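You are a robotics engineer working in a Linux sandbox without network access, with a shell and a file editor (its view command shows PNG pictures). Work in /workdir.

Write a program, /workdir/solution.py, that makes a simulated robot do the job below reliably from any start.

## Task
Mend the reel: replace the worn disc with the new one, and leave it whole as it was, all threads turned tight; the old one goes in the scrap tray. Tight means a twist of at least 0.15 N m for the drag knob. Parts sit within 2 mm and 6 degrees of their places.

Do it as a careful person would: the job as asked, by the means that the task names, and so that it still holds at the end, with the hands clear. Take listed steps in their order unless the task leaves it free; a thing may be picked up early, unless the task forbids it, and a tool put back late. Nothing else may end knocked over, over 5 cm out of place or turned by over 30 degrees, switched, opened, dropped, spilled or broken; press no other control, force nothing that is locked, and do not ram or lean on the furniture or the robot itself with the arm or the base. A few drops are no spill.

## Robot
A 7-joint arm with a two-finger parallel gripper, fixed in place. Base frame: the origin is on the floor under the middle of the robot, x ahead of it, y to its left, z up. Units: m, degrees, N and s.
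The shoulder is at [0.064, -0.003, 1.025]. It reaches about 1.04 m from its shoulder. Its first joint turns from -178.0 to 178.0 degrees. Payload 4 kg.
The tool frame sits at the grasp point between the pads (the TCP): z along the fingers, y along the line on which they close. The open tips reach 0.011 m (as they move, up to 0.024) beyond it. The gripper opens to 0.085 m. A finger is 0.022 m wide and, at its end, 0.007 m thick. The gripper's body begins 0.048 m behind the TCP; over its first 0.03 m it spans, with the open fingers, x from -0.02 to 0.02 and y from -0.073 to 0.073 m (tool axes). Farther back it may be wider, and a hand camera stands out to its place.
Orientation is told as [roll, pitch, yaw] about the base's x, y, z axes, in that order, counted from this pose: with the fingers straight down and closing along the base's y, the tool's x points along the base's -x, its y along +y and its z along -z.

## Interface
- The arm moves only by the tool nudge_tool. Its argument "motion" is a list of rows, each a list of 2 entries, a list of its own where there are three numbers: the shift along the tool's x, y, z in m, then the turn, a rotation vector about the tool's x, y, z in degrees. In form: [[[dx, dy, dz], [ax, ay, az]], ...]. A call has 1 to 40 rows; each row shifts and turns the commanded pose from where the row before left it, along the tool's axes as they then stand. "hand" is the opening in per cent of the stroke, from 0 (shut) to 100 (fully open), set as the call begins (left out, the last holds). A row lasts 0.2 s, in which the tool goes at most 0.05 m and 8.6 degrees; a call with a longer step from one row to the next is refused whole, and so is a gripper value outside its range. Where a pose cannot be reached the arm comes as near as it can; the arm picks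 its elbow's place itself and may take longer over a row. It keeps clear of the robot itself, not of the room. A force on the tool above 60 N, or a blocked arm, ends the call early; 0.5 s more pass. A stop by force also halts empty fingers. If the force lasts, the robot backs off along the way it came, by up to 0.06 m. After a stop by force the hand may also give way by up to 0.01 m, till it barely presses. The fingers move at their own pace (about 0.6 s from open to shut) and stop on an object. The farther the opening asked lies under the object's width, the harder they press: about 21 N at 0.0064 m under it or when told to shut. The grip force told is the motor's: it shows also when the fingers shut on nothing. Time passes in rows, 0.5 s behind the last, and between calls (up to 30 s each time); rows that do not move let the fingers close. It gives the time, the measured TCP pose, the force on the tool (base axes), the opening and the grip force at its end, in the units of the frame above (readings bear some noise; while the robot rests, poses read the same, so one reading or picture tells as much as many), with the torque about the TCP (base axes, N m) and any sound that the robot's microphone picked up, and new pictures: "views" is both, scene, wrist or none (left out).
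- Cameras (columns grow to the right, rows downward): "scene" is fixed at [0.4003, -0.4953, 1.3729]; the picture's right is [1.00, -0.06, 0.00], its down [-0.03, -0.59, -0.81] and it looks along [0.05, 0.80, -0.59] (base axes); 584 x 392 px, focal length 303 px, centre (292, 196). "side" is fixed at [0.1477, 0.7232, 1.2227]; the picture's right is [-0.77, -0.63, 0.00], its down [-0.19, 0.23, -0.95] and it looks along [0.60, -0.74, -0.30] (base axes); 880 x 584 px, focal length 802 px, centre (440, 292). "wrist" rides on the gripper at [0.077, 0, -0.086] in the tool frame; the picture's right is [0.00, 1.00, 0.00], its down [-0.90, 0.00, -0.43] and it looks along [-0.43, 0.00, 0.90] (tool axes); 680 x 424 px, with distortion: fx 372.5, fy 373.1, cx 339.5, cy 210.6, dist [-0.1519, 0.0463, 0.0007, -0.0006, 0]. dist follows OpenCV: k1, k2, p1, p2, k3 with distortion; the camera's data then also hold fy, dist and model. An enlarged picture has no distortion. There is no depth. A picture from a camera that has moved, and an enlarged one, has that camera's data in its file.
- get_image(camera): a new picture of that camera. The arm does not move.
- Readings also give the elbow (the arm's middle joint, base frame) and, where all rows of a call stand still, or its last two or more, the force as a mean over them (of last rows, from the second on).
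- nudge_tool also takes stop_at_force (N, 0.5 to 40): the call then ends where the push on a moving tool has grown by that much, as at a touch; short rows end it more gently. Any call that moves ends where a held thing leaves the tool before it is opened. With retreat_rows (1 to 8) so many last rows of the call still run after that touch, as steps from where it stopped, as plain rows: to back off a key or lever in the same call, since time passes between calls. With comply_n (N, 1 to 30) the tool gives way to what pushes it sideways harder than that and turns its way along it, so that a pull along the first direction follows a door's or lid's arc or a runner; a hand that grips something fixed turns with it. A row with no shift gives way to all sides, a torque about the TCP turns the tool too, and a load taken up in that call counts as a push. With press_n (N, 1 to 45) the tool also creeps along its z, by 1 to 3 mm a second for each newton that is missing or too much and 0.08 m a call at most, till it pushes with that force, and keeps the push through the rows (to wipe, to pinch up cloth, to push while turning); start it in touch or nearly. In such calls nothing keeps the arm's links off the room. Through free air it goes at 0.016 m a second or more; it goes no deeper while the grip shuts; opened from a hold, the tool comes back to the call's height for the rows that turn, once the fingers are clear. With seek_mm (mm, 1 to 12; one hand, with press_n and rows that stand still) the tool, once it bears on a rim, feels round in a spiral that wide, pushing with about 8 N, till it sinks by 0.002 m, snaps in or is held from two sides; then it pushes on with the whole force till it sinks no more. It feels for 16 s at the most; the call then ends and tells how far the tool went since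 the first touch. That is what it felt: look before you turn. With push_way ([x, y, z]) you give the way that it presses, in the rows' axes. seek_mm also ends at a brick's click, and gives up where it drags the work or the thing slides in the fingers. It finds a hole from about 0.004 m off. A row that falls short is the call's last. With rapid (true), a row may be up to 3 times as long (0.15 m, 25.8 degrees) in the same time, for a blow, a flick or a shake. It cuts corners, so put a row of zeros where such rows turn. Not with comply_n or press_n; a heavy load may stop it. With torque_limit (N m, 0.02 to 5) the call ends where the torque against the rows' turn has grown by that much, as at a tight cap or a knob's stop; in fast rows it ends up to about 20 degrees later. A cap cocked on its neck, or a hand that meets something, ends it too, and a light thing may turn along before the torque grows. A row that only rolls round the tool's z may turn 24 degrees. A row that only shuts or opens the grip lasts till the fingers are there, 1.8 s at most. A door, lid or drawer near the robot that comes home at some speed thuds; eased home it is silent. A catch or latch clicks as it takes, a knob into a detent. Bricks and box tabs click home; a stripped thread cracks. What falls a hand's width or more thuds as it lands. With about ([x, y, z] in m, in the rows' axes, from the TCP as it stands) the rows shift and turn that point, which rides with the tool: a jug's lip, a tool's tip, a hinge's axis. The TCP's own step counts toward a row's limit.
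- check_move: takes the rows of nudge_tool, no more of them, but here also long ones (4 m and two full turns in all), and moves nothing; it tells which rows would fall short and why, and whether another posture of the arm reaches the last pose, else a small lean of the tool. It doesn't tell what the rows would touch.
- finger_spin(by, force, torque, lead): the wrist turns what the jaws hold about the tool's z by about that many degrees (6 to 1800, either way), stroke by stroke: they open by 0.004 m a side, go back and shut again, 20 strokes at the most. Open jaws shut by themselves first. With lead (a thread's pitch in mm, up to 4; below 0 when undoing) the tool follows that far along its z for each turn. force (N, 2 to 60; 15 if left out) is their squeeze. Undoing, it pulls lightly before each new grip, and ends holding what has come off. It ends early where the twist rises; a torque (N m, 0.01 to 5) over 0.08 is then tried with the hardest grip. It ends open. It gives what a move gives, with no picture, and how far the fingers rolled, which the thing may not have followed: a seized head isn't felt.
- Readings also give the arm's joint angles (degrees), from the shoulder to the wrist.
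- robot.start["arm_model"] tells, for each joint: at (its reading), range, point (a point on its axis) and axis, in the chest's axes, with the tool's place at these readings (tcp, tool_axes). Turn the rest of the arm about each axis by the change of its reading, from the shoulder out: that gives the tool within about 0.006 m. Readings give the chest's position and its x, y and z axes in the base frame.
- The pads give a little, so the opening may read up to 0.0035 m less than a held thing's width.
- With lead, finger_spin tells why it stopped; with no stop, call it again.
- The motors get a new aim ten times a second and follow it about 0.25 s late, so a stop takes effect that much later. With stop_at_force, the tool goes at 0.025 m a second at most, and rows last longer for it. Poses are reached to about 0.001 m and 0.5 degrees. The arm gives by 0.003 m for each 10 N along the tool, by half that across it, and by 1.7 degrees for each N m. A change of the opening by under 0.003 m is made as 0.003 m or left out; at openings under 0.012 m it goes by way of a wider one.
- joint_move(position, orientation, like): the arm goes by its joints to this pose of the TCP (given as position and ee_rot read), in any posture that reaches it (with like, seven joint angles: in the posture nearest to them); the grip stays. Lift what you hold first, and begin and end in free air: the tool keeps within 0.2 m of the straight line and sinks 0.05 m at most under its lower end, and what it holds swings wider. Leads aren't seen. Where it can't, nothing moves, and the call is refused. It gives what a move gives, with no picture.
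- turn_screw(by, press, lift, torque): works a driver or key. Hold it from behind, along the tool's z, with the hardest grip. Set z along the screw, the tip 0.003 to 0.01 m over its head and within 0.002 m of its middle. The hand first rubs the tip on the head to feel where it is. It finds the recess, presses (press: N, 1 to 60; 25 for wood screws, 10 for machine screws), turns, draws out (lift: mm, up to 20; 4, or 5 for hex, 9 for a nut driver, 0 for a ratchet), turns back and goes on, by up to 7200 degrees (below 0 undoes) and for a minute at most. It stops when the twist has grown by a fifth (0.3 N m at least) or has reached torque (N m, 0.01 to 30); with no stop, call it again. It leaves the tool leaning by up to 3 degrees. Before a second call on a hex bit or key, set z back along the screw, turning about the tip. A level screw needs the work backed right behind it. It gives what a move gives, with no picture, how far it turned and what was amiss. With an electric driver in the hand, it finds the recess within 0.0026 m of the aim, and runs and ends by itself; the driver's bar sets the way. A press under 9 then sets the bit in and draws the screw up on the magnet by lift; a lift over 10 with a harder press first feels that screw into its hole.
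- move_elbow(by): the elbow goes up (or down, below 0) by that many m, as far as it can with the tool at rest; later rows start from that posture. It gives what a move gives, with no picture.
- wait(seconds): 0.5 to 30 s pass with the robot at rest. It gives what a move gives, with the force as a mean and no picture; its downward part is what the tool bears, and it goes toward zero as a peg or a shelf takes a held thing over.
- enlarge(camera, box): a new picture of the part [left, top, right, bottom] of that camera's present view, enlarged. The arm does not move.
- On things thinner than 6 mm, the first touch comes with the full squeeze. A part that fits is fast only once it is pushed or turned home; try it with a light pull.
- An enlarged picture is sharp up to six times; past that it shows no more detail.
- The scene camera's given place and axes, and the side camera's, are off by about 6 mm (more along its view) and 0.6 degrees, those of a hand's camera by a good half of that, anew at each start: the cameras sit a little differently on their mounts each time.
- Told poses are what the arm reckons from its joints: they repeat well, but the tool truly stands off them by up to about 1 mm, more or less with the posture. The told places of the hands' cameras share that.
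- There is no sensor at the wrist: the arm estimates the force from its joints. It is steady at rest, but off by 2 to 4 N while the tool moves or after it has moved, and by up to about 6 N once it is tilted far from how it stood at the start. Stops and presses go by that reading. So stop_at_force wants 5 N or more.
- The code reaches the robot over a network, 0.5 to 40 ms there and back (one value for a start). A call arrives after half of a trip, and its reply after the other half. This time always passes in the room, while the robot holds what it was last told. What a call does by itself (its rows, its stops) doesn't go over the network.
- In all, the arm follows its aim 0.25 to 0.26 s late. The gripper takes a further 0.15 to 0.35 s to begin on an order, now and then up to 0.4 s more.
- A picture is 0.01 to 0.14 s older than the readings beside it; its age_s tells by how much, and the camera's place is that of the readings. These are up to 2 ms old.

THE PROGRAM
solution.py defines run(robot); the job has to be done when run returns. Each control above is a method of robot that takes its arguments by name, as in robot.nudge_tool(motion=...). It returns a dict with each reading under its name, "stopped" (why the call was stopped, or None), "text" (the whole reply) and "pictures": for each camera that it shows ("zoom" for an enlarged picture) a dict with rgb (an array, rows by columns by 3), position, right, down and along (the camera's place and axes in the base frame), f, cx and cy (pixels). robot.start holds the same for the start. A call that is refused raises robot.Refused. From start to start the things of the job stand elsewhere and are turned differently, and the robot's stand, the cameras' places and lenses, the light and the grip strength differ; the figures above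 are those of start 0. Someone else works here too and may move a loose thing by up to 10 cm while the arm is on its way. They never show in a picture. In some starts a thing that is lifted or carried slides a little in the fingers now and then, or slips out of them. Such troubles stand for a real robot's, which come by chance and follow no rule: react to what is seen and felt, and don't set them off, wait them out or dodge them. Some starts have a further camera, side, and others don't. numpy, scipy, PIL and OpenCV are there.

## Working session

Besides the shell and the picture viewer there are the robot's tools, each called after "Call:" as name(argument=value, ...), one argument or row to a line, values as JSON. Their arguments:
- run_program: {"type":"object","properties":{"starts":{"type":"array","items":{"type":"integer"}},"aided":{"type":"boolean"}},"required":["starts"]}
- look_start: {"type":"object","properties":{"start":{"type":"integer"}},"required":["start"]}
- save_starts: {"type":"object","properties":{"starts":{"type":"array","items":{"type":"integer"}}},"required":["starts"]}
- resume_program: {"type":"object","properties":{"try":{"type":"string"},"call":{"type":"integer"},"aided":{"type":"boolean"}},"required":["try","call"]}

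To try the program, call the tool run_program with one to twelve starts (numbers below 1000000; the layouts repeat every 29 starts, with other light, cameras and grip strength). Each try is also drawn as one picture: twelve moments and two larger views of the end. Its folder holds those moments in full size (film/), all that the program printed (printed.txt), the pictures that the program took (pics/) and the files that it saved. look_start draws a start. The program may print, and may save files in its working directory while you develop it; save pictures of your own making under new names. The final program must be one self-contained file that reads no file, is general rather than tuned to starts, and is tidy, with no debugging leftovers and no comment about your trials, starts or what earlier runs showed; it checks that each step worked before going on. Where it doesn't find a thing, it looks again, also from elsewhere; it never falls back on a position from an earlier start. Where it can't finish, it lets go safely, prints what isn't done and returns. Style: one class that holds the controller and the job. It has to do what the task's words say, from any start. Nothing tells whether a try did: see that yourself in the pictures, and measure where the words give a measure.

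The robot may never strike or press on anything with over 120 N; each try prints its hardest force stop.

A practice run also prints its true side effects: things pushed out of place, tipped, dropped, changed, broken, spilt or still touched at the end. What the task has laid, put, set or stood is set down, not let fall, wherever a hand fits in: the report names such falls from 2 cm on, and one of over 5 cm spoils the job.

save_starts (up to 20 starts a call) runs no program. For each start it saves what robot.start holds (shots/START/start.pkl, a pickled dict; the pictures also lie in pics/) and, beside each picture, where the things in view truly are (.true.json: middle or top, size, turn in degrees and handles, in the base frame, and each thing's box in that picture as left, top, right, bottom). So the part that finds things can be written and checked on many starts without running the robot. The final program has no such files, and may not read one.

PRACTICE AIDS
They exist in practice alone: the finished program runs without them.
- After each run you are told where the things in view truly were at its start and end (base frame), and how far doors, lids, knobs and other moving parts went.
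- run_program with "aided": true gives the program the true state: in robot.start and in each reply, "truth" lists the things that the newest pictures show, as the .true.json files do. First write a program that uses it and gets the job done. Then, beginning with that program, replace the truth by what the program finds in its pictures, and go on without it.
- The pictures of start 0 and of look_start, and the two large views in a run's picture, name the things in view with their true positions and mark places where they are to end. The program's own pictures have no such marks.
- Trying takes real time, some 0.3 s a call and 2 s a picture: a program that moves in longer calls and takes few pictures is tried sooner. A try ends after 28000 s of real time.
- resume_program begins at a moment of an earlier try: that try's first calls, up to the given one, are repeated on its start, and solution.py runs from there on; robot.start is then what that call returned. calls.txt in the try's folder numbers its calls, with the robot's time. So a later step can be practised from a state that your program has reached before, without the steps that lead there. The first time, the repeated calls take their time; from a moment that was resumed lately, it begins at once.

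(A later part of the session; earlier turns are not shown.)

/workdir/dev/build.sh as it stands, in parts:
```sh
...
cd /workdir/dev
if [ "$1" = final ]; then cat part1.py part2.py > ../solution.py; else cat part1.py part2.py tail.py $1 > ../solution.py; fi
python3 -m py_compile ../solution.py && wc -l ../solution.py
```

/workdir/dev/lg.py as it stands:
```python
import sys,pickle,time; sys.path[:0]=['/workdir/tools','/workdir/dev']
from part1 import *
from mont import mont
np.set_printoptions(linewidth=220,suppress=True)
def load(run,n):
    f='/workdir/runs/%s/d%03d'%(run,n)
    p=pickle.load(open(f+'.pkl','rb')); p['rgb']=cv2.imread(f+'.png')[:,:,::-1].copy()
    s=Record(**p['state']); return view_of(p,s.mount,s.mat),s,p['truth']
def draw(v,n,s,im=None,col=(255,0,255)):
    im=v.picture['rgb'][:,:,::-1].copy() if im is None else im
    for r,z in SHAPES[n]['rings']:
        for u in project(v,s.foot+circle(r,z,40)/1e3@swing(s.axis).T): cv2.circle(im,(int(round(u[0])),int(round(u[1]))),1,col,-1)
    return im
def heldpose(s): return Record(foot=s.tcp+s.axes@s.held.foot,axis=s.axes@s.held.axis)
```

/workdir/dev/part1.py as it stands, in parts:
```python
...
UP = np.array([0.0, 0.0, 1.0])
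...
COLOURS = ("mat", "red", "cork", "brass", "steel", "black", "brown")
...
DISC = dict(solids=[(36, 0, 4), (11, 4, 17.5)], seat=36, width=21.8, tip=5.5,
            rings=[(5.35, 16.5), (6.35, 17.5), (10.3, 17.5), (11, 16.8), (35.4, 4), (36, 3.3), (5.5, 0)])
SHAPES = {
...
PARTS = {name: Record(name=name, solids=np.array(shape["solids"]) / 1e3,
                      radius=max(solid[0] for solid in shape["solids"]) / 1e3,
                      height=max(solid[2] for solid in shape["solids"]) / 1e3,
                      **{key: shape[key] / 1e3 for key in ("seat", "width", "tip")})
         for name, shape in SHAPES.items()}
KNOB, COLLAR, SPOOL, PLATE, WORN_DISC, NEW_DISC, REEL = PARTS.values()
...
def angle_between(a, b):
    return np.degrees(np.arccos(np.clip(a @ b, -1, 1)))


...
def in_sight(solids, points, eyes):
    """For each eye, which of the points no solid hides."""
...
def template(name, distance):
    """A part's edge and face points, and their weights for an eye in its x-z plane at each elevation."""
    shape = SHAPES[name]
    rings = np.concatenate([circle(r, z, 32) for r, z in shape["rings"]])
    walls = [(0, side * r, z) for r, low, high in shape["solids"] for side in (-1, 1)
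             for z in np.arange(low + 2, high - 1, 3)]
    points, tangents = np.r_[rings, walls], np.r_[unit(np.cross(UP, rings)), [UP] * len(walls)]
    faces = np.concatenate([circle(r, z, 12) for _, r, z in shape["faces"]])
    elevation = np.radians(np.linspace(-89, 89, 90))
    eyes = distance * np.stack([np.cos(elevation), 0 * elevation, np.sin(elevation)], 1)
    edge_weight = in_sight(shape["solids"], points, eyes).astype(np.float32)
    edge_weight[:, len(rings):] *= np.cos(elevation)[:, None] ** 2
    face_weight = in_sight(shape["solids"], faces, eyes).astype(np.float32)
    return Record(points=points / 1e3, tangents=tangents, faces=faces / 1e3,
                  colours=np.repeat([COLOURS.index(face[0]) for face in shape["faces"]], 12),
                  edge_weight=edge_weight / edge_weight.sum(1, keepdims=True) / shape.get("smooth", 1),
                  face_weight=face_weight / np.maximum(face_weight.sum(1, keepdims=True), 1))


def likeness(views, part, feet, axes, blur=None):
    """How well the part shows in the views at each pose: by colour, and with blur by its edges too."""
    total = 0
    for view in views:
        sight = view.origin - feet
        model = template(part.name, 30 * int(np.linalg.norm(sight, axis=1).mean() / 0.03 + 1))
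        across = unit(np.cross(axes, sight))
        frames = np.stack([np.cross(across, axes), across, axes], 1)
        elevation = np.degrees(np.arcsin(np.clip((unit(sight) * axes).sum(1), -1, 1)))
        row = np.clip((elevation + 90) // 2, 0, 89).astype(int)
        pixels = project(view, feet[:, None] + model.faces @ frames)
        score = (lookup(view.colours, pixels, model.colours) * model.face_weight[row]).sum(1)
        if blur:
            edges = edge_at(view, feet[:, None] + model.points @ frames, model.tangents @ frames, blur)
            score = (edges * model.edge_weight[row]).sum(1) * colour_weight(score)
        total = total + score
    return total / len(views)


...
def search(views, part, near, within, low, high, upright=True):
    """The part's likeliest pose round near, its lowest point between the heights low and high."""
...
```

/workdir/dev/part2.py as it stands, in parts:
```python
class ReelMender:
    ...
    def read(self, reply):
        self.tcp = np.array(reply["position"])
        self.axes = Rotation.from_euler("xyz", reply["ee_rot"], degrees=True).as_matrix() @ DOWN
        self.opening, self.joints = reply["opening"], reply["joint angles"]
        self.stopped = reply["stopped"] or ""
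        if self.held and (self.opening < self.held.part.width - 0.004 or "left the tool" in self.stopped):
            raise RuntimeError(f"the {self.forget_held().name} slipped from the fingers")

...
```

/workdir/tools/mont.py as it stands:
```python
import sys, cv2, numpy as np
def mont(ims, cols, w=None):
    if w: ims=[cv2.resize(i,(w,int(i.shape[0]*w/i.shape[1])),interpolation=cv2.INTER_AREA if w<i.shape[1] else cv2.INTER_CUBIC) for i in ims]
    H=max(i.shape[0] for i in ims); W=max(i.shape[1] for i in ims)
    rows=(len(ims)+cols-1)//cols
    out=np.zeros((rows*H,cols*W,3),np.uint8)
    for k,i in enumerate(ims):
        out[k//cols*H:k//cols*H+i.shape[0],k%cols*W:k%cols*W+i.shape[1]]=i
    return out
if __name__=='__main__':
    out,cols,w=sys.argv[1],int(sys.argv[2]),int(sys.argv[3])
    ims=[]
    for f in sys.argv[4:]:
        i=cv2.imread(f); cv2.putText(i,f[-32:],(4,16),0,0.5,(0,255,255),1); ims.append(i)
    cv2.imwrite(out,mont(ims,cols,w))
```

Call:
run_program(
  starts=[15,16,17,18,19,20,21,22,23,24,25,26],
  aided=true,
)

```text
start 15: the program ran to its end; ended at 665 s after 178 calls; force stops 0; side effects: none; picture: runs/011_start15/film.png
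truly, at the start (base frame, m): new disc middle [0.668, -0.026, 0.739], turned 89.0 degrees; ratchet plate middle [0.56, 0.15, 0.778], turned -90.0 degrees; line spool middle [0.56, 0.15, 0.804], turned -90.0 degrees; drag collar middle [0.56, 0.15, 0.828], turned -90.0 degrees; drag knob middle [0.56, 0.15, 0.843], turned -90.0 degrees; scrap tray top [0.63, -0.18, 0.734], turned -90.0 degrees
truly, at the end (base frame, m): new disc middle [0.56, 0.15, 0.775], turned 118.0 degrees; ratchet plate middle [0.561, 0.149, 0.778], turned -93.0 degrees; line spool middle [0.56, 0.15, 0.804], turned -91.0 degrees; drag collar middle [0.56, 0.15, 0.828], turned -75.0 degrees; drag knob middle [0.56, 0.15, 0.843], turned -171.0 degrees; worn disc middle [0.631, -0.182, 0.743], turned -108.0 degrees; scrap tray top [0.63, -0.18, 0.734], turned -90.0 degrees; leaflet middle [0.849, 0.182, 0.863], turned -86.0 degrees; scrap tray middle [0.63, -0.18, 0.741], turned -90.0 degrees
The reel is mended.

start 16: the program ran to its end; ended at 657 s after 178 calls; force stops 0; side effects: none; picture: runs/011_start16/film.png
truly, at the start (base frame, m): new disc middle [0.647, 0.065, 0.739], turned 65.0 degrees; ratchet plate middle [0.61, 0.25, 0.778], turned -90.0 degrees; line spool middle [0.61, 0.25, 0.804], turned -90.0 degrees; drag collar middle [0.61, 0.25, 0.828], turned -90.0 degrees; drag knob middle [0.61, 0.25, 0.843], turned -90.0 degrees; worn disc middle [0.61, 0.25, 0.775], turned -90.0 degrees; scrap tray top [0.68, -0.08, 0.734], turned -90.0 degrees; scrap tray middle [0.68, -0.08, 0.741], turned -90.0 degrees
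truly, at the end (base frame, m): new disc middle [0.61, 0.25, 0.775], turned 69.0 degrees; ratchet plate middle [0.611, 0.25, 0.778], turned -72.0 degrees; line spool middle [0.61, 0.25, 0.804], turned -91.0 degrees; drag collar middle [0.611, 0.25, 0.828], turned -70.0 degrees; drag knob middle [0.61, 0.25, 0.843], turned -146.0 degrees; worn disc middle [0.681, -0.082, 0.743], turned -97.0 degrees; scrap tray top [0.68, -0.08, 0.734], turned -90.0 degrees; leaflet middle [0.858, 0.328, 0.863], turned -92.0 degrees; scrap tray middle [0.68, -0.08, 0.741], turned -90.0 degrees
The reel is mended.

start 17: the program ran to its end; ended at 677 s after 188 calls; force stops 0; side effects: none; picture: runs/011_start17/film.png
truly, at the start (base frame, m): new disc middle [0.625, 0.035, 0.739], turned 14.0 degrees; line spool middle [0.56, 0.2, 0.804], turned -90.0 degrees; drag collar middle [0.56, 0.2, 0.828], turned -90.0 degrees; drag knob middle [0.56, 0.2, 0.843], turned -90.0 degrees; scrap tray top [0.63, -0.13, 0.734], turned -90.0 degrees; scrap tray middle [0.63, -0.13, 0.741], turned -90.0 degrees
truly, at the end (base frame, m): new disc middle [0.56, 0.2, 0.775], turned 14.0 degrees; line spool middle [0.56, 0.2, 0.804], turned -91.0 degrees; drag collar middle [0.56, 0.2, 0.828], turned -75.0 degrees; drag knob middle [0.56, 0.2, 0.843], turned -172.0 degrees; worn disc middle [0.633, -0.131, 0.743], turned -102.0 degrees; scrap tray top [0.63, -0.13, 0.734], turned -90.0 degrees; leaflet middle [0.916, 0.206, 0.863], turned -79.0 degrees; scrap tray middle [0.63, -0.13, 0.741], turned -90.0 degrees
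The reel is mended.

start 18: the program ran to its end; ended at 694 s after 202 calls; force stops 0; side effects: none; picture: runs/011_start18/film.png
truly, at the start (base frame, m): new disc middle [0.546, -0.088, 0.739], turned 168.0 degrees; ratchet plate middle [0.61, 0.1, 0.778], turned -90.0 degrees; line spool middle [0.61, 0.1, 0.804], turned -90.0 degrees; drag collar middle [0.61, 0.1, 0.828], turned -90.0 degrees; drag knob middle [0.61, 0.1, 0.843], turned -90.0 degrees; scrap tray top [0.68, -0.23, 0.734], turned -90.0 degrees
truly, at the end (base frame, m): new disc middle [0.61, 0.1, 0.775], turned 169.0 degrees; ratchet plate middle [0.609, 0.101, 0.778], turned -96.0 degrees; line spool middle [0.61, 0.1, 0.804], turned -91.0 degrees; drag collar middle [0.611, 0.1, 0.828], turned -87.0 degrees; drag knob middle [0.61, 0.1, 0.843], turned -152.0 degrees; worn disc middle [0.681, -0.232, 0.743], turned -110.0 degrees; scrap tray top [0.68, -0.23, 0.734], turned -90.0 degrees; leaflet middle [0.906, 0.11, 0.863], turned -70.0 degrees; scrap tray middle [0.68, -0.23, 0.741], turned -90.0 degrees
Setback in the step 'put on the new disc': the fingers missed the new disc.
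Setback in the step 'put on the ratchet plate': the ratchet plate is not on its seat.
The reel is mended.

start 19: the program ran to its end; ended at 687 s after 196 calls; force stops 0; side effects: none; picture: runs/011_start19/film.png
truly, at the start (base frame, m): new disc middle [0.507, -0.07, 0.739], turned -154.0 degrees; ratchet plate middle [0.66, 0.15, 0.778], turned -90.0 degrees; line spool middle [0.66, 0.15, 0.804], turned -90.0 degrees; drag collar middle [0.66, 0.15, 0.828], turned -90.0 degrees; drag knob middle [0.66, 0.15, 0.843], turned -90.0 degrees; scrap tray top [0.73, -0.18, 0.734], turned -90.0 degrees
truly, at the end (base frame, m): new disc middle [0.66, 0.15, 0.775], turned -145.0 degrees; ratchet plate middle [0.66, 0.151, 0.778], turned -77.0 degrees; line spool middle [0.66, 0.15, 0.804], turned -90.0 degrees; drag collar middle [0.66, 0.15, 0.828], turned -90.0 degrees; drag knob middle [0.66, 0.15, 0.843], turned -148.0 degrees; worn disc middle [0.733, -0.182, 0.743], turned -104.0 degrees; scrap tray top [0.73, -0.18, 0.734], turned -90.0 degrees; leaflet middle [0.98, 0.168, 0.863], turned -80.0 degrees; scrap tray middle [0.73, -0.18, 0.741], turned -90.0 degrees
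Setback in the step 'put on the new disc': the new disc slipped from the fingers.
The reel is mended.

start 20: the program ran to its end; ended at 668 s after 186 calls; force stops 0; side effects: none; picture: runs/011_start20/film.png
truly, at the start (base frame, m): new disc middle [0.525, -0.125, 0.739], turned 157.0 degrees; ratchet plate middle [0.61, 0.1, 0.778], turned -90.0 degrees; line spool middle [0.61, 0.1, 0.804], turned -90.0 degrees; drag collar middle [0.61, 0.1, 0.828], turned -90.0 degrees; drag knob middle [0.61, 0.1, 0.843], turned -90.0 degrees; scrap tray top [0.68, -0.23, 0.734], turned -90.0 degrees; scrap tray middle [0.68, -0.23, 0.741], turned -90.0 degrees
truly, at the end (base frame, m): new disc middle [0.61, 0.099, 0.775], turned 156.0 degrees; ratchet plate middle [0.61, 0.1, 0.778], turned -95.0 degrees; line spool middle [0.61, 0.1, 0.804], turned -89.0 degrees; drag collar middle [0.61, 0.1, 0.828], turned -61.0 degrees; drag knob middle [0.61, 0.1, 0.843], turned -156.0 degrees; worn disc middle [0.681, -0.231, 0.743], turned -111.0 degrees; scrap tray top [0.68, -0.23, 0.734], turned -90.0 degrees; leaflet middle [0.904, -0.03, 0.863], turned -99.0 degrees; scrap tray middle [0.68, -0.23, 0.741], turned -90.0 degrees
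Setback in the step 'put on the drag collar': the fingers missed the drag collar.
The reel is mended.

start 21: the program ran to its end; ended at 759 s after 226 calls; force stops 0; side effects: none; picture: runs/011_start21/film.png
truly, at the start (base frame, m): new disc middle [0.697, 0.025, 0.739], turned -7.0 degrees; line spool middle [0.71, 0.2, 0.804], turned -90.0 degrees; drag collar middle [0.71, 0.2, 0.828], turned -90.0 degrees; drag knob middle [0.71, 0.2, 0.843], turned -90.0 degrees; scrap tray top [0.78, -0.13, 0.734], turned -90.0 degrees
truly, at the end (base frame, m): new disc middle [0.71, 0.2, 0.775], turned -2.0 degrees; line spool middle [0.71, 0.2, 0.804], turned -90.0 degrees; drag collar middle [0.71, 0.2, 0.828], turned -86.0 degrees; drag knob middle [0.71, 0.2, 0.843], turned 29.0 degrees; worn disc middle [0.789, -0.132, 0.743], turned -100.0 degrees; scrap tray top [0.78, -0.13, 0.734], turned -90.0 degrees; leaflet middle [1.048, 0.236, 0.863], turned -78.0 degrees; scrap tray middle [0.78, -0.13, 0.741], turned -90.0 degrees
Setback in the step 'put on the new disc': the new disc slipped from the fingers.
The reel is mended.

start 22: the program ran to its end; ended at 661 s after 178 calls; force stops 0; side effects: none; picture: runs/011_start22/film.png
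truly, at the start (base frame, m): new disc middle [0.593, -0.083, 0.739], turned 129.0 degrees; ratchet plate middle [0.61, 0.1, 0.778], turned -90.0 degrees; line spool middle [0.61, 0.1, 0.804], turned -90.0 degrees; drag collar middle [0.61, 0.1, 0.828], turned -90.0 degrees; drag knob middle [0.61, 0.1, 0.843], turned -90.0 degrees; worn disc middle [0.61, 0.1, 0.775], turned -90.0 degrees; scrap tray top [0.68, -0.23, 0.734], turned -90.0 degrees
truly, at the end (base frame, m): new disc middle [0.61, 0.1, 0.775], turned 130.0 degrees; ratchet plate middle [0.61, 0.101, 0.778], turned -60.0 degrees; line spool middle [0.61, 0.1, 0.804], turned -90.0 degrees; drag collar middle [0.611, 0.1, 0.828], turned -73.0 degrees; drag knob middle [0.61, 0.1, 0.843], turned -153.0 degrees; worn disc middle [0.682, -0.232, 0.743], turned -111.0 degrees; scrap tray top [0.68, -0.23, 0.734], turned -90.0 degrees; leaflet middle [0.941, 0.146, 0.863], turned -93.0 degrees; scrap tray middle [0.68, -0.23, 0.741], turned -90.0 degrees
The reel is mended.

start 23: the program ran to its end; ended at 663 s after 178 calls; force stops 0; side effects: none; picture: runs/011_start23/film.png
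truly, at the start (base frame, m): new disc middle [0.617, 0.097, 0.739], turned -19.0 degrees; ratchet plate middle [0.61, 0.25, 0.778], turned -90.0 degrees; line spool middle [0.61, 0.25, 0.804], turned -90.0 degrees; drag collar middle [0.61, 0.25, 0.828], turned -90.0 degrees; drag knob middle [0.61, 0.25, 0.843], turned -90.0 degrees; worn disc middle [0.61, 0.25, 0.775], turned -90.0 degrees; scrap tray top [0.68, -0.08, 0.734], turned -90.0 degrees
truly, at the end (base frame, m): new disc middle [0.61, 0.25, 0.775], turned -19.0 degrees; ratchet plate middle [0.609, 0.25, 0.778], turned -36.0 degrees; line spool middle [0.61, 0.25, 0.804], turned -91.0 degrees; drag collar middle [0.61, 0.25, 0.828], turned -70.0 degrees; drag knob middle [0.61, 0.25, 0.843], turned -145.0 degrees; worn disc middle [0.681, -0.081, 0.743], turned -98.0 degrees; scrap tray top [0.68, -0.08, 0.734], turned -90.0 degrees; leaflet middle [0.877, 0.357, 0.863], turned -89.0 degrees; scrap tray middle [0.68, -0.08, 0.741], turned -90.0 degrees
The reel is mended.

start 24: the program ran to its end; ended at 671 s after 186 calls; force stops 0; side effects: none; picture: runs/011_start24/film.png
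truly, at the start (base frame, m): new disc middle [0.699, 0.052, 0.739], turned 0.0 degrees; ratchet plate middle [0.61, 0.2, 0.778], turned -90.0 degrees; line spool middle [0.61, 0.2, 0.804], turned -90.0 degrees; drag collar middle [0.61, 0.2, 0.828], turned -90.0 degrees; drag knob middle [0.61, 0.2, 0.843], turned -90.0 degrees; scrap tray top [0.68, -0.13, 0.734], turned -90.0 degrees; scrap tray middle [0.68, -0.13, 0.741], turned -90.0 degrees
truly, at the end (base frame, m): new disc middle [0.61, 0.2, 0.775], turned 0.0 degrees; ratchet plate middle [0.61, 0.201, 0.778], turned -73.0 degrees; line spool middle [0.61, 0.199, 0.804], turned -91.0 degrees; drag collar middle [0.61, 0.2, 0.828], turned -87.0 degrees; drag knob middle [0.61, 0.2, 0.843], turned -177.0 degrees; worn disc middle [0.682, -0.131, 0.743], turned -103.0 degrees; scrap tray top [0.68, -0.13, 0.734], turned -90.0 degrees; leaflet middle [0.896, 0.303, 0.863], turned -96.0 degrees; scrap tray middle [0.68, -0.13, 0.741], turned -90.0 degrees
Setback in the step 'put on the ratchet plate': the fingers missed the ratchet plate.
The reel is mended.

start 25: the program ran to its end; ended at 658 s after 182 calls; force stops 0; side effects: none; picture: runs/011_start25/film.png
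truly, at the start (base frame, m): new disc middle [0.685, -0.086, 0.739], turned -5.0 degrees; ratchet plate middle [0.61, 0.1, 0.778], turned -90.0 degrees; line spool middle [0.61, 0.1, 0.804], turned -90.0 degrees; drag collar middle [0.61, 0.1, 0.828], turned -90.0 degrees; drag knob middle [0.61, 0.1, 0.843], turned -90.0 degrees; scrap tray top [0.68, -0.23, 0.734], turned -90.0 degrees
truly, at the end (base frame, m): new disc middle [0.61, 0.1, 0.775], turned -4.0 degrees; ratchet plate middle [0.611, 0.1, 0.778], turned -57.0 degrees; line spool middle [0.61, 0.1, 0.804], turned -90.0 degrees; drag collar middle [0.61, 0.1, 0.828], turned -99.0 degrees; drag knob middle [0.61, 0.1, 0.843], turned -149.0 degrees; worn disc middle [0.683, -0.231, 0.743], turned -110.0 degrees; scrap tray top [0.68, -0.23, 0.734], turned -90.0 degrees; leaflet middle [0.933, -0.011, 0.863], turned -106.0 degrees; scrap tray middle [0.68, -0.23, 0.741], turned -90.0 degrees
The reel is mended.

start 26: the program ran to its end; ended at 668 s after 178 calls; force stops 0; side effects: none; picture: runs/011_start26/film.png
truly, at the start (base frame, m): new disc middle [0.674, -0.132, 0.739], turned 141.0 degrees; ratchet plate middle [0.66, 0.05, 0.778], turned -90.0 degrees; line spool middle [0.66, 0.05, 0.804], turned -90.0 degrees; drag collar middle [0.66, 0.05, 0.828], turned -90.0 degrees; drag knob middle [0.66, 0.05, 0.843], turned -90.0 degrees; worn disc middle [0.66, 0.05, 0.775], turned -90.0 degrees; scrap tray top [0.73, -0.28, 0.734], turned -90.0 degrees
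truly, at the end (base frame, m): new disc middle [0.66, 0.05, 0.775], turned 142.0 degrees; ratchet plate middle [0.661, 0.05, 0.778], turned -102.0 degrees; line spool middle [0.66, 0.05, 0.804], turned -90.0 degrees; drag collar middle [0.66, 0.05, 0.828], turned -85.0 degrees; drag knob middle [0.66, 0.05, 0.843], turned -154.0 degrees; worn disc middle [0.731, -0.282, 0.743], turned -118.0 degrees; scrap tray top [0.73, -0.28, 0.734], turned -90.0 degrees; leaflet middle [1.011, -0.015, 0.863], turned -82.0 degrees; scrap tray middle [0.73, -0.28, 0.741], turned -90.0 degrees
The reel is mended.
```

```bash
cd /workdir/runs; for s in 18 19 21; do echo == $s; grep -n -B9 -A12 '!! put_on' 011_start$s/log.txt | grep -v 'spot_on_bench foot.* s0.00' | cut -c1-200; done | head -120
```

```text
== 18
187- 352.3     pick new disc foot[544.9, -87.7, 730.1] tilt0.0 s0.96
188- 352.3       = plan_grasp ([544.9, -87.7, 759.6],yl[180.0, 0.0, 0.0]) 
189- 354.5         #92 [545.0, -87.8, 815.1] [0, 0, 180] o36.0 F [-0.7, 2.1, -0.5] j3 1 j7 11 
190- 354.5         #93 pic d022
191- 354.5       . refine foot[546.6, -87.9, 730.1] tilt0.0 s0.88
192- 357.5         #94 [545.9, -87.7, 759.0] [0, 0, 180] o35.5 F [1.0, -0.2, -1.4] j3 1 j7 11 
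193- 358.9         #95 [545.9, -87.8, 759.0] [0, 0, 180] o11.5 F [1.0, -0.3, -1.5] j3 1 j7 11 
194- 358.9     !! pick RuntimeError('the fingers missed the new disc')
195- 358.9   !! fetch RuntimeError('the fingers missed the new disc')
196: 358.9 !! put_on RuntimeError('the fingers missed the new disc')
197- 358.9 let_go
198- 360.0     #96 [545.9, -87.7, 759.0] [0, 0, 180] o25.5 F [1.1, -0.3, -1.4] j3 1 j7 11 
199- 361.5     #97 [545.2, -87.6, 809.1] [0, 0, 180] o25.5 F [-1.7, -1.9, -3.0] j3 1 j7 11 
200- 361.5 put_on new disc
201- 361.5   find new disc
202- 363.3       #98 [545.2, -88.3, 905.4] [0, 0, 180] o85.3 F [0.1, 0.1, -1.9] j3 1 j7 11 
203- 363.3       #99 pic d023
204- 363.3     = spot_on_spindle foot[609.9, 100.4, 763.4] tilt0.0 s0.00 
205- 363.3     = spot_on_bench foot[467.7, -57.8, 730.1] tilt0.0 s0.79 
206- 363.3   = find foot[467.7, -57.8, 730.1] tilt0.0 s0.79 TRUE [0.469, -0.059, 0.739] z[0.73, 0.747] tilt0 yaw168.0
207- 363.3   fetch new disc foot[467.7, -57.8, 730.1] tilt0.0 s0.79
208- 363.3     pick new disc foot[467.7, -57.8, 730.1] tilt0.0 s0.79
--
261- 406.9     #123 [608.2, 100.2, 799.6] [0, 0, 180] o33.5 F [-0.2, 1.5, -0.6] j3 2 j7 -8 STOP
262- 408.0     #124 [608.2, 100.2, 799.5] [0, 0, 180] o48.0 F [0.0, 1.5, -0.5] j3 2 j7 -8 
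263- 409.5     #125 [608.0, 100.1, 850.1] [0, 0, 180] o48.0 F [-0.5, -1.2, -3.3] j3 2 j7 -8 
264- 409.5   find ratchet plate
265- 410.6       #126 [610.3, 100.3, 904.8] [0, 0, 180] o85.3 F [-0.8, 1.2, -2.1] j3 2 j7 -8 
266- 410.6       #127 pic d030
267- 410.6     = spot_on_spindle foot[609.9, 100.4, 773.1] tilt0.0 s0.70 
269- 410.6   = find foot[609.9, 100.4, 773.1] tilt0.0 s0.70 TRUE [0.609, 0.1, 0.778] z[0.77, 0.786] tilt0 yaw-96.0
270: 410.6 !! put_on RuntimeError('the ratchet plate is not on its seat')
271- 410.6 let_go
272- 411.8     #128 [610.2, 100.3, 904.1] [0, 0, 180] o84.8 F [-0.9, 1.2, -2.3] j3 2 j7 -8 
273- 413.3     #129 [609.5, 100.1, 954.6] [0, 0, 180] o85.3 F [-2.0, 1.0, -1.5] j3 3 j7 -8 
274- 413.3 put_on ratchet plate
275- 413.3   find ratchet plate
276- 414.4       #130 [610.3, 100.5, 904.5] [0, 0, -180] o84.8 F [-1.1, 0.5, -0.7] j3 2 j7 -8 
277- 414.4       #131 pic d031
278- 414.4     = spot_on_spindle foot[609.9, 100.4, 773.4] tilt0.0 s0.73 
280- 414.4   = find foot[609.9, 100.4, 773.4] tilt0.0 s0.73 TRUE [0.609, 0.1, 0.778] z[0.77, 0.786] tilt0 yaw-96.0
281- 414.4   fetch ratchet plate foot[609.9, 100.4, 773.4] tilt0.0 s0.73
282- 414.4     pick ratchet plate foot[609.9, 100.4, 773.4] tilt0.0 s0.73
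== 19
198- 363.3         #98 [507.2, -68.9, 813.6] [0, 0, -180] o36.0 F [-1.6, -0.2, -0.8] j3 2 j7 11 
199- 363.3         #99 pic d025
200- 363.3       . refine foot[507.3, -69.1, 729.8] tilt0.0 s0.81
201- 366.1         #100 [506.8, -69.7, 759.7] [0, 0, 180] o36.0 F [-0.2, 0.5, 0.2] j3 2 j7 11 
202- 367.2         #101 [506.9, -69.7, 760.0] [0, 0, 180] o21.5 F [-0.3, 0.4, 0.6] j3 2 j7 11 
203- 368.4         #102 [506.8, -69.3, 772.0] [0, 0, 180] o21.5 F [0.0, 0.4, -1.8] j3 2 j7 11 
204- 368.4   aim 180
205- 369.9       #103 [553.0, -3.0, 775.1] [0, 0, 180] o12.0 F [-0.4, -0.2, 0.8] j3 3 j7 3 STOP stopped in row 6: the held thing left the tool; the commanded pose is now the measured one
206- 369.9   !! aim RuntimeError('the new disc slipped from the fingers')
207: 369.9 !! put_on RuntimeError('the new disc slipped from the fingers')
208- 369.9 let_go
209- 370.8     #104 [553.1, -2.9, 775.0] [0, 0, 180] o26.0 F [0.3, 0.3, 0.6] j3 3 j7 3 
210- 372.3     #105 [553.1, -2.7, 825.3] [0, 0, 180] o26.0 F [-0.7, -0.8, -1.1] j3 3 j7 2 
211- 372.3 put_on new disc
212- 372.3   find new disc
213- 373.6       #106 [553.2, -2.6, 904.9] [0, 0, 180] o85.3 F [0.1, -1.1, 1.5] j3 4 j7 2 
214- 373.6       #107 pic d026
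215- 373.6     = spot_on_spindle foot[659.9, 150.3, 776.6] tilt0.0 s0.00 
216- 373.6     = spot_on_bench foot[533.2, -29.9, 729.8] tilt0.0 s0.88 
217- 373.6   = find foot[533.2, -29.9, 729.8] tilt0.0 s0.88 TRUE [0.533, -0.031, 0.739] z[0.73, 0.747] tilt0 yaw-153.0
218- 373.6   fetch new disc foot[533.2, -29.9, 729.8] tilt0.0 s0.88
219- 373.6     pick new disc foot[533.2, -29.9, 729.8] tilt0.0 s0.88
== 21
198- 380.8         #98 [698.5, 24.9, 814.3] [0, 0, -180] o36.0 F [-0.5, 0.7, 0.2] j3 16 j7 6 
199- 380.8         #99 pic d025
200- 380.8       . refine foot[697.2, 24.9, 729.5] tilt0.0 s0.91
201- 383.9         #100 [697.2, 25.2, 758.4] [0, 0, 180] o36.0 F [-1.2, 0.4, -0.1] j3 16 j7 7 
202- 385.0         #101 [697.2, 25.5, 759.6] [0, 0, 180] o21.5 F [-0.8, 0.0, 0.5] j3 16 j7 7 
203- 386.1         #102 [697.0, 25.4, 771.2] [0, 0, 180] o21.5 F [-0.4, 1.2, 1.1] j3 17 j7 6 
204- 386.1   aim 180
205- 388.0       #103 [703.8, 127.0, 844.9] [0, 0, 180] o11.6 F [-0.5, 0.9, -0.9] j3 17 j7 -3 STOP stopped in row 7: the held thing left the tool; the commanded pose is now the measured one
206- 388.0   !! aim RuntimeError('the new disc slipped from the fingers')
207: 388.0 !! put_on RuntimeError('the new disc slipped from the fingers')
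208- 388.0 let_go
209- 388.9     #104 [704.0, 127.3, 845.1] [0, 0, 180] o26.1 F [0.4, 1.0, 0.1] j3 17 j7 -3 
210- 390.4     #105 [703.2, 126.4, 895.3] [0, 0, 180] o26.1 F [0.1, 1.4, -0.4] j3 17 j7 -4 
211- 390.4 put_on new disc
212- 390.4   find new disc
213- 391.9       #106 [704.4, 126.8, 904.5] [0, 0, -180] o85.1 F [0.0, 0.6, 0.2] j3 17 j7 -4 
214- 391.9       #107 pic d026
215- 391.9     = spot_on_spindle foot[709.9, 200.1, 800.3] tilt0.0 s0.01 
217- 391.9     . search foot[648.8, 305.6, 768.5] tilt40.5 s0.64
218- 391.9     examine new disc foot[648.8, 305.6, 768.5] tilt40.5 s0.64
219- 396.0         #108 [645.6, 310.4, 892.5] [0, 0, 140] o85.1 F [-0.3, 0.6, -0.4] j3 24 j7 -59 
```

```bash
cd /workdir/runs; grep -h ' held ' 011_*/log.txt | sed 's/ s-1.00//g; s/foot//g' | cut -c9-170 | awk '{print}' | python3 -c "
import sys,re
for l in sys.stdin:
    n=[float(x) for x in re.findall(r'-?\d+\.?\d*',l)]
    a,b=n[0:4],n[4:8]; t=n[8:]
    print('move %5.1f %5.1f %5.1f tilt %.1f'%(b[0]-a[0],b[1]-a[1],b[2]-a[2],b[3]), '| err %5.1f %5.1f %5.1f tilt %d'%(b[0]-t[0]*1e3,b[1]-t[1]*1e3,b[2]-t[3]*1e3,t[5]) if t else '', end='\n' if abs(b[2]-a[2])>0.3 or b[3]>1 or (t and t[5]>0) else '\r')
" | tr '\r' '\n' | awk 'length>0' | sort -k4,4n | head -14; grep -c 'since the first touch' 011_*/log.txt; grep -h 'torque asked' 011_*/log.txt | cut -c1-170;  grep -h 'touch_knob' 011_*/log.txt | awk '{printf "%s ",$4}'
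```

```text
move -117.0 -658.6 -329.7 tilt 21.3 | err 800.0 402.0 -3180.0 tilt 7
move  -0.5   0.0  -4.1 tilt 0.0 | err  -0.1  -0.1  -0.6 tilt 0
move  -0.7  -0.8  -3.2 tilt 0.2 | err   0.1  -0.4  -0.5 tilt 0
move  -1.4   0.1  -2.3 tilt 0.0 | err  -0.2   0.5  -2.4 tilt 0
move  -0.3   0.3  -1.9 tilt 0.1 | err   0.0   0.1  -1.6 tilt 0
move   0.9   0.4  -1.8 tilt 0.2 | err   0.4  -0.1  -1.7 tilt 0
move  -0.9   0.1  -1.5 tilt 0.1 | err  -0.6   0.4  -1.5 tilt 0
move  -0.3   0.1  -0.7 tilt 0.2 | err   0.9  -0.2  -0.3 tilt 0
move   0.0   0.0   0.0 tilt 0.4 | err   0.2   0.4  -0.5 tilt 0
move   0.0   0.6   0.0 tilt 0.1 | err   1.1   0.4   0.0 tilt 0
move   0.0  -0.8   0.0 tilt 0.1 | err   0.1   0.2  -0.4 tilt 0
move   0.1   0.0   0.0 tilt 0.2 | err   0.3   0.4  -0.5 tilt 0
move   0.1  -0.1   0.0 tilt 0.3 | err  -0.5  -0.1   0.1 tilt 0
move   0.2   0.2   0.0 tilt 0.3 | err  -0.6   0.4  -0.7 tilt 0
011_start15/log.txt:0
011_start16/log.txt:0
011_start17/log.txt:0
011_start18/log.txt:0
011_start19/log.txt:1
011_start20/log.txt:0
011_start21/log.txt:0
011_start22/log.txt:0
011_start23/log.txt:0
011_start24/log.txt:0
011_start25/log.txt:0
011_start26/log.txt:0
 652.7     #172 [559.8, 150.2, 859.9] [0, -1, 73] o49.3 F [0.2, -1.7, -0.3] j3 27 j7 -105 STOP fingers rolled: 321.0 strokes: 4 stopped: the twist at the wrist rose to th
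 646.2     #172 [609.7, 250.1, 860.6] [0, 0, 96] o49.7 F [2.8, -0.8, 0.8] j3 19 j7 -97 STOP fingers rolled: 322.0 strokes: 4 stopped: the twist at the wrist rose to the t
 665.8     #182 [559.9, 199.9, 860.5] [0, 0, 104] o49.6 F [2.7, -0.4, -0.8] j3 19 j7 -85 STOP fingers rolled: 321.0 strokes: 4 stopped: the twist at the wrist rose to the
 682.6     #196 [610.0, 100.8, 860.4] [0, 0, 88] o50.8 F [1.0, -0.6, -2.0] j3 22 j7 -89 STOP fingers rolled: 321.0 strokes: 4 stopped: the twist at the wrist rose to the 
 676.0     #190 [659.8, 150.6, 861.1] [0, 0, 105] o51.2 F [-0.4, -0.8, -1.2] j3 16 j7 -80 STOP fingers rolled: 322.0 strokes: 4 stopped: the twist at the wrist rose to th
 657.1     #180 [610.2, 99.7, 861.6] [0, 0, 93] o49.9 F [0.6, -2.6, 0.8] j3 21 j7 -85 STOP fingers rolled: 302.0 strokes: 4 stopped: the twist at the wrist rose to the to
 748.1     #220 [710.3, 200.7, 858.9] [0, -1, 94] o50.8 F [-0.4, 0.6, 1.4] j3 15 j7 -96 STOP fingers rolled: 322.0 strokes: 4 stopped: the twist at the wrist rose to the 
 648.5     #172 [610.0, 100.1, 860.6] [0, 0, 60] o51.2 F [0.5, 0.7, -0.1] j3 29 j7 -112 STOP fingers rolled: 349.0 strokes: 4 stopped: the twist at the wrist rose to the 
 652.3     #172 [610.2, 249.8, 861.2] [0, 0, 98] o49.7 F [1.4, -0.6, -1.6] j3 19 j7 -96 STOP fingers rolled: 322.0 strokes: 4 stopped: the twist at the wrist rose to the 
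 659.8     #180 [610.1, 199.1, 860.2] [0, 0, 103] o49.8 F [0.4, -0.6, -0.4] j3 18 j7 -86 STOP fingers rolled: 332.0 strokes: 4 stopped: the twist at the wrist rose to the
 647.2     #176 [610.1, 99.3, 860.6] [0, 0, 95] o50.3 F [0.9, 1.2, 0.1] j3 20 j7 -83 STOP fingers rolled: 296.0 strokes: 4 stopped: the twist at the wrist rose to the tor
 656.9     #172 [660.2, 49.3, 860.8] [0, 0, 98] o51.1 F [-2.5, -0.2, -1.2] j3 18 j7 -76 STOP fingers rolled: 296.0 strokes: 4 stopped: the twist at the wrist rose to the 
0.8522 0.8520 0.8513 0.8511 0.8517 0.8518 0.8521 0.8521 0.8518 0.8518 0.8518 0.8518 0.8515 0.8517 0.8515 0.8516 0.8518 0.8518 0.8517 0.8518 0.8519 0.8520 0.8518 0.8518 
```

```bash
cd /workdir/runs; grep -B4 -A7 'held.*tilt21' 011_start*/log.txt | cut -c1-230; sed -n 217,275p 011_start21/log.txt | grep -v 's0.0' | cut -c1-170; grep -A22 ' screw_on' 011_start21/log.txt | tail -4 | cut -c1-170;  grep -A32 ' screw_on' 011_start21/log.txt | tail -11 | cut -c1-170; cat 011_start22/calls.txt | tail -8 | cut -c1-250
```

```text
 391.9     . search foot[648.8, 305.6, 768.5] tilt40.5 s0.64
 391.9     examine new disc foot[648.8, 305.6, 768.5] tilt40.5 s0.64
 396.0         #108 [645.6, 310.4, 892.5] [0, 0, 140] o85.1 F [-0.3, 0.6, -0.4] j3 24 j7 -59 
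 396.0         #109 pic d027
 398.8         #110 [645.4, 309.3, 893.2] [0, 0, -140] o85.1 F [-0.4, 1.2, 0.5] j3 10 j7 16 
 398.8         #111 pic d028
 398.8       . search foot[657.7, 246.4, 771.4] tilt72.1 s0.60
 398.8     = examine (foot[657.7, 246.4, 771.4] tilt72.1 s0.60,(view,view)) TRUE [0.702, 0.086, 0.754] z[0.73, 0.778] tilt29 yaw0.0
 398.8   = find foot[657.7, 246.4, 771.4] tilt72.1 s0.60 TRUE [0.702, 0.086, 0.754] z[0.73, 0.778] tilt29 yaw0.0
 398.8   fetch new disc foot[657.7, 246.4, 771.4] tilt72.1 s0.60
 398.8     pick new disc foot[657.7, 246.4, 771.4] tilt72.1 s0.60
 398.8       = plan_grasp ([632.1, 246.5, 791.5],yl[180.0, -0.0, -42.0]) 
 404.2         #112 [594.5, 247.2, 832.5] [0, 42, 180] o35.6 F [0.9, 1.5, -0.1] j3 36 j7 -26 
 404.2         #113 pic d029
 404.2       find new disc
 406.4           #114 [657.8, 246.9, 905.4] [0, 0, -180] o85.1 F [0.1, -0.1, -0.3] j3 12 j7 -17 
 406.4           #115 pic d030
 406.4         . search foot[651.8, 148.3, 753.7] tilt66.1 s0.68
 406.4         examine new disc foot[651.8, 148.3, 753.7] tilt66.1 s0.68
 409.8             #116 [644.1, 147.8, 874.5] [0, 0, 140] o85.1 F [0.3, -0.4, 0.1] j3 20 j7 -43 
 409.8             #117 pic d031
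 412.7             #118 [643.4, 148.3, 875.1] [0, 0, -140] o84.8 F [-1.0, -0.6, 0.3] j3 1 j7 26 
 412.7             #119 pic d032
 412.7           . search foot[659.9, 153.6, 775.0] tilt71.5 s0.55
 412.7         = examine (foot[659.9, 153.6, 775.0] tilt71.5 s0.55,(view,view)) TRUE [0.702, 0.086, 0.754] z[0.73, 0.778] tilt29 yaw0.0
 412.7       = find foot[659.9, 153.6, 775.0] tilt71.5 s0.55 TRUE [0.702, 0.086, 0.754] z[0.73, 0.778] tilt29 yaw0.0
 412.7       = plan_grasp ([634.6, 153.3, 795.3],yl[-179.0, 0.0, -41.0]) 
 418.1         #120 [598.6, 153.7, 836.7] [0, 42, -180] o36.3 F [3.0, 1.4, 0.6] j3 23 j7 -14 
 418.1         #121 pic d033
 418.1       find new disc
 420.4           #122 [659.8, 153.9, 904.3] [0, 0, -180] o85.1 F [-0.2, 0.9, -0.2] j3 9 j7 -9 
 420.4           #123 pic d034
 420.4         . search foot[617.4, 327.0, 735.4] tilt47.5 s0.77
 420.4         examine new disc foot[617.4, 327.0, 735.4] tilt47.5 s0.77
 424.5             #124 [614.6, 331.9, 859.2] [0, 0, 140] o85.1 F [-1.6, 0.9, -1.5] j3 18 j7 -63 
 424.5             #125 pic d035
 427.4             #126 [614.7, 332.4, 859.4] [0, 0, -140] o85.1 F [0.2, -0.4, -0.4] j3 0 j7 9 
 427.4             #127 pic d036
 427.4           . search foot[624.6, 362.1, 769.5] tilt99.1 s0.24
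 427.4         = examine (foot[624.6, 362.1, 769.5] tilt99.1 s0.24,(view,view)) TRUE [0.702, 0.086, 0.754] z[0.73, 0.778] tilt29 yaw0.0
 432.4           #128 [659.8, 154.3, 1029.3] [0, 0, 180] o85.1 F [0.3, 0.3, -0.6] j3 9 j7 -11 
 432.4           #129 pic d037
 432.4         . search foot[750.2, 132.5, 763.7] tilt82.4 s0.66
 432.4         examine new disc foot[750.2, 132.5, 763.7] tilt82.4 s0.66
 436.2             #130 [749.5, 123.4, 881.5] [-1, 1, 140] o85.1 F [0.9, 0.7, -0.8] j3 14 j7 -46 
 562.0       . refine foot[710.6, 199.7, 857.7] tilt0.3 s0.72
 562.0       . refine foot[710.6, 200.1, 858.1] tilt0.3 s0.74
 562.0       . refine foot[710.6, 200.2, 858.2] tilt0.3 s0.74
 562.0       . refine foot[710.8, 199.8, 857.9] tilt0.7 s0.77
 562.0       . refine foot[710.8, 199.8, 857.9] tilt0.7 s0.77
 562.0       . refine foot[710.8, 199.8, 857.8] tilt0.6 s0.77
 562.0     held foot[709.8, 199.5, 857.7] tilt0.3 s-1.00 -> foot[710.6, 199.7, 857.7] tilt0.3 s-1.00 TRUE [0.711, 0.2, 0.868] z[0.858, 0.877] tilt1 yaw22.0
 563.0       #207 [709.8, 199.9, 874.3] [0, -1, -90] o33.7 F [1.3, 0.7, -0.7] j3 -15 j7 67 
 565.2     #208 [709.9, 199.6, 864.6] [0, 0, -90] o33.7 F [1.5, 0.7, 1.3] j3 -15 j7 67 STOP
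 571.3     #209 [710.2, 200.5, 863.6] [0, 0, 54] o33.7 F [-0.2, 0.7, 3.9] j3 21 j7 -136 
 572.8     #210 [710.2, 200.5, 863.5] [0, 0, 54] o48.5 F [0.1, 0.3, -1.0] j3 20 j7 -136 
 574.4     #211 [709.8, 199.7, 909.9] [0, 0, 54] o48.5 F [0.2, -0.4, 0.8] j3 21 j7 -137 
 574.4   find drag knob
 578.5       #212 [709.7, 200.8, 905.3] [0, 0, 180] o85.1 F [-1.0, 1.4, 0.0] j3 2 j7 -16 
 578.5       #213 pic d061
171 607.1 s nudge_tool
172 648.5 s finger_spin
173 649.6 s nudge_tool
174 651.1 s nudge_tool
175 655.1 s nudge_tool
176 658.1 s nudge_tool
177 659.2 s nudge_tool
178 660.5 s nudge_tool
```

```bash
cd /workdir/runs; sed -n 275,300p 011_start21/log.txt | grep -v 's0.0' | cut -c1-170; cd 011_start21;  python3 ../../tools/mont.py /workdir/view/a.png 3 600 d026.png d027.png d030.png d034.png d038.png d039.png
```

```text
 436.2             #130 [749.5, 123.4, 881.5] [-1, 1, 140] o85.1 F [0.9, 0.7, -0.8] j3 14 j7 -46 
 436.2             #131 pic d038
 439.2             #132 [751.1, 124.5, 884.1] [1, 2, -140] o85.1 F [0.5, 1.9, -0.9] j3 2 j7 30 
 439.2             #133 pic d039
 439.2           . search foot[717.4, 93.6, 761.0] tilt124.2 s0.44
 439.2         = examine (foot[717.4, 93.6, 761.0] tilt124.2 s0.44,(view,view)) TRUE [0.702, 0.086, 0.754] z[0.73, 0.778] tilt29 yaw0.0
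 445.4           #134 [659.4, 153.2, 1030.1] [0, 0, 110] o85.1 F [-0.8, 1.3, 0.9] j3 22 j7 -77 
 445.4           #135 pic d040
 445.4         . search foot[700.7, 83.2, 774.5] tilt157.7 s0.80
 445.4         examine new disc foot[700.7, 83.2, 774.5] tilt157.7 s0.80
 448.6             #136 [701.2, 87.4, 882.2] [0, -1, 140] o85.1 F [0.0, 0.1, 0.5] j3 15 j7 -40 
 448.6             #137 pic d041
 451.7             #138 [700.2, 86.4, 884.7] [0, 0, -140] o85.1 F [0.0, 0.4, -1.1] j3 -1 j7 31 
 451.7             #139 pic d042
 451.7           . search foot[701.9, 90.0, 746.3] tilt28.5 s0.80
 451.7         = examine (foot[701.9, 90.0, 746.3] tilt28.5 s0.80,(view,view)) TRUE [0.702, 0.086, 0.754] z[0.73, 0.778] tilt29 yaw0.0
 451.7       = find foot[701.9, 90.0, 746.3] tilt28.5 s0.80 TRUE [0.702, 0.086, 0.754] z[0.73, 0.778] tilt29 yaw0.0
 451.7       = plan_grasp ([702.2, 75.9, 772.2],yl[-178.0, 29.0, 1.0]) 
 456.9         #140 [702.8, 49.9, 821.3] [-28, 0, -179] o35.6 F [-0.7, 1.3, 1.7] j3 -6 j7 18 
 456.9         #141 pic d043
```

View /workdir/view/a.png

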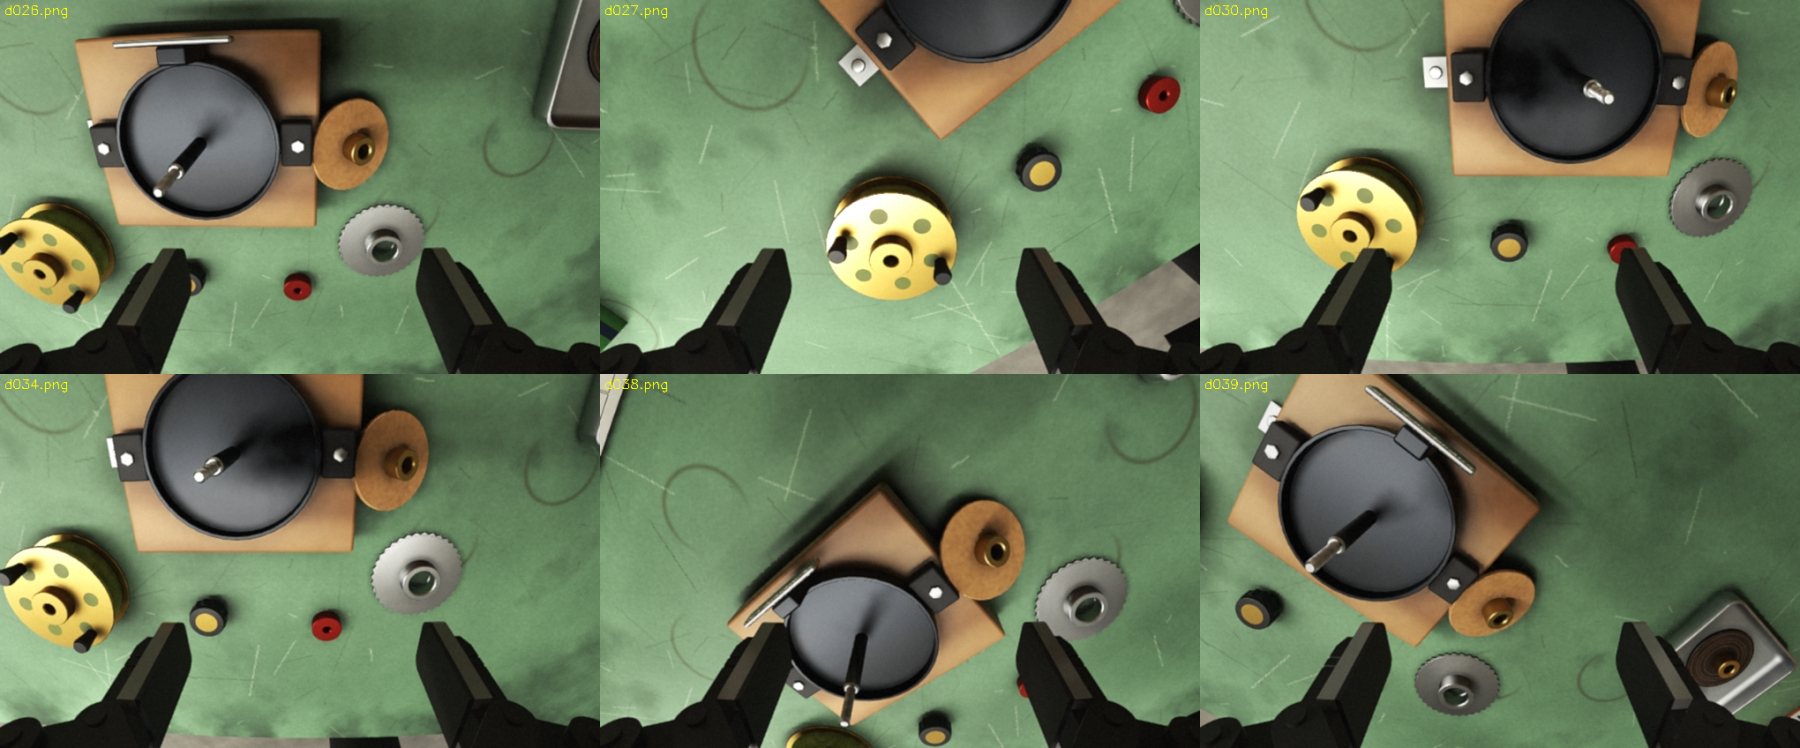

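```bash
cd /workdir/dev; python3 - <<'E'
s=open('part1.py').read()
old=s[s.index("    edge_weight = in_sight(shape"):s.index("def likeness(")]
new='''    edge_weight = in_sight(shape["solids"], points, eyes).astype(np.float32)
    edge_weight[:, len(rings):] *= np.cos(elevation)[:, None] ** 2
    face_weight = in_sight(shape["solids"], faces, eyes).astype(np.float32)
    # An aspect that shows a small area or few edges is matched by chance more easily, and counts less.
    area = np.pi * (PARTS[name].radius * 1e3) ** 2 * np.abs(np.sin(elevation)) + np.cos(elevation) * sum(
        2 * r * (high - low) for r, low, high in shape["solids"])
    count = edge_weight.sum(1)
    worth = np.minimum(1, 1.05 * (area / area.max()) ** 0.33 * (count / count.max()) ** 0.2) / shape.get("smooth", 1)
    return Record(points=points / 1e3, tangents=tangents, faces=faces / 1e3,
                  colours=np.repeat([COLOURS.index(face[0]) for face in shape["faces"]], 12),
                  edge_weight=edge_weight * (worth / count)[:, None],
                  face_weight=face_weight / np.maximum(face_weight.sum(1, keepdims=True), 1))


'''
s=s.replace(old,new)
s=s.replace("(35.4, 4), (36, 3.3), (5.5, 0)]","(35.4, 4), (36, 3.3), (36, 0.6), (5.8, 0.4)]")
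open('part1.py','w').write(s)
E
cat > t9.py <<'E'
from lg import *
for n in PARTS: print(n, np.round(template(n,240).edge_weight.sum(1)[::6],2))
for n in (26,27,30,31,34,37,38,39,40,41,42):
    v,s,t=load('011_start21',n); t0=time.time()
    out=[]
    for k in range(3):
        p=search([v],NEW_DISC,s.base,1.0,s.base[2],s.base[2]+0.09,upright=False)
        out.append('%s t%.0f s%.2f'%(np.round(p.foot*1e3),angle_between(p.axis,UP),p.score))
    print(n,'new disc' in t,*out,'%.1fs'%((time.time()-t0)/3))
E
python3 t9.py
```

```text
drag knob [0.75 0.82 0.86 0.87 0.88 0.86 0.83 0.83 0.92 0.98 1.   1.   1.   1.   1.  ]
drag collar [0.87 0.91 0.92 0.92 0.91 0.88 0.84 0.77 0.84 0.91 0.96 0.99 1.   1.   0.98]
line spool [0.8  0.86 0.88 0.86 0.83 0.79 0.74 0.7  0.73 0.9  0.96 1.   1.   1.   1.  ]
ratchet plate [0.94 1.01 1.   0.97 0.93 0.87 0.84 0.73 0.84 1.01 1.13 1.21 1.25 1.25 1.25]
worn disc [0.88 0.89 0.88 0.85 0.81 0.75 0.72 0.6  0.67 0.8  0.89 0.96 1.   1.   1.  ]
new disc [0.88 0.89 0.88 0.85 0.81 0.75 0.72 0.6  0.67 0.8  0.89 0.96 1.   1.   1.  ]
whole reel [0.89 0.87 0.85 0.82 0.75 0.73 0.68 0.58 0.63 0.83 0.91 0.96 1.   1.   1.  ]
26 True [703.  90. 748.] t29 s0.76 [703.  90. 748.] t29 s0.76 [703.  90. 748.] t29 s0.76 1.1s
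27 True [653. 232. 758.] t73 s0.39 [656. 237. 766.] t72 s0.38 [655. 237. 765.] t72 s0.38 1.0s
30 True [658. 153. 768.] t66 s0.42 [649. 160. 747.] t66 s0.44 [702.  90. 746.] t28 s0.57 1.0s
31 True [701.  90. 748.] t29 s0.64 [701.  90. 748.] t30 s0.64 [701.  90. 748.] t30 s0.64 1.0s
34 True [702.  90. 748.] t29 s0.77 [702.  90. 748.] t28 s0.77 [702.  90. 747.] t28 s0.77 1.0s
37 True [702.  90. 748.] t28 s0.71 [702.  90. 748.] t28 s0.71 [702.  90. 748.] t28 s0.71 1.0s
38 True [702.  90. 747.] t29 s0.78 [702.  90. 747.] t29 s0.78 [702.  90. 747.] t29 s0.78 0.9s
39 True [702.  90. 747.] t29 s0.66 [748. 104. 780.] t104 s0.39 [702.  90. 747.] t29 s0.66 1.0s
40 True [702.  90. 746.] t27 s0.75 [702.  90. 747.] t27 s0.75 [702.  90. 747.] t27 s0.75 1.0s
41 True [702.  90. 747.] t29 s0.84 [702.  90. 747.] t29 s0.84 [702.  90. 747.] t29 s0.84 1.0s
42 True [702.  91. 748.] t29 s0.76 [702.  90. 748.] t29 s0.76 [702.  90. 748.] t29 s0.76 1.0s
```

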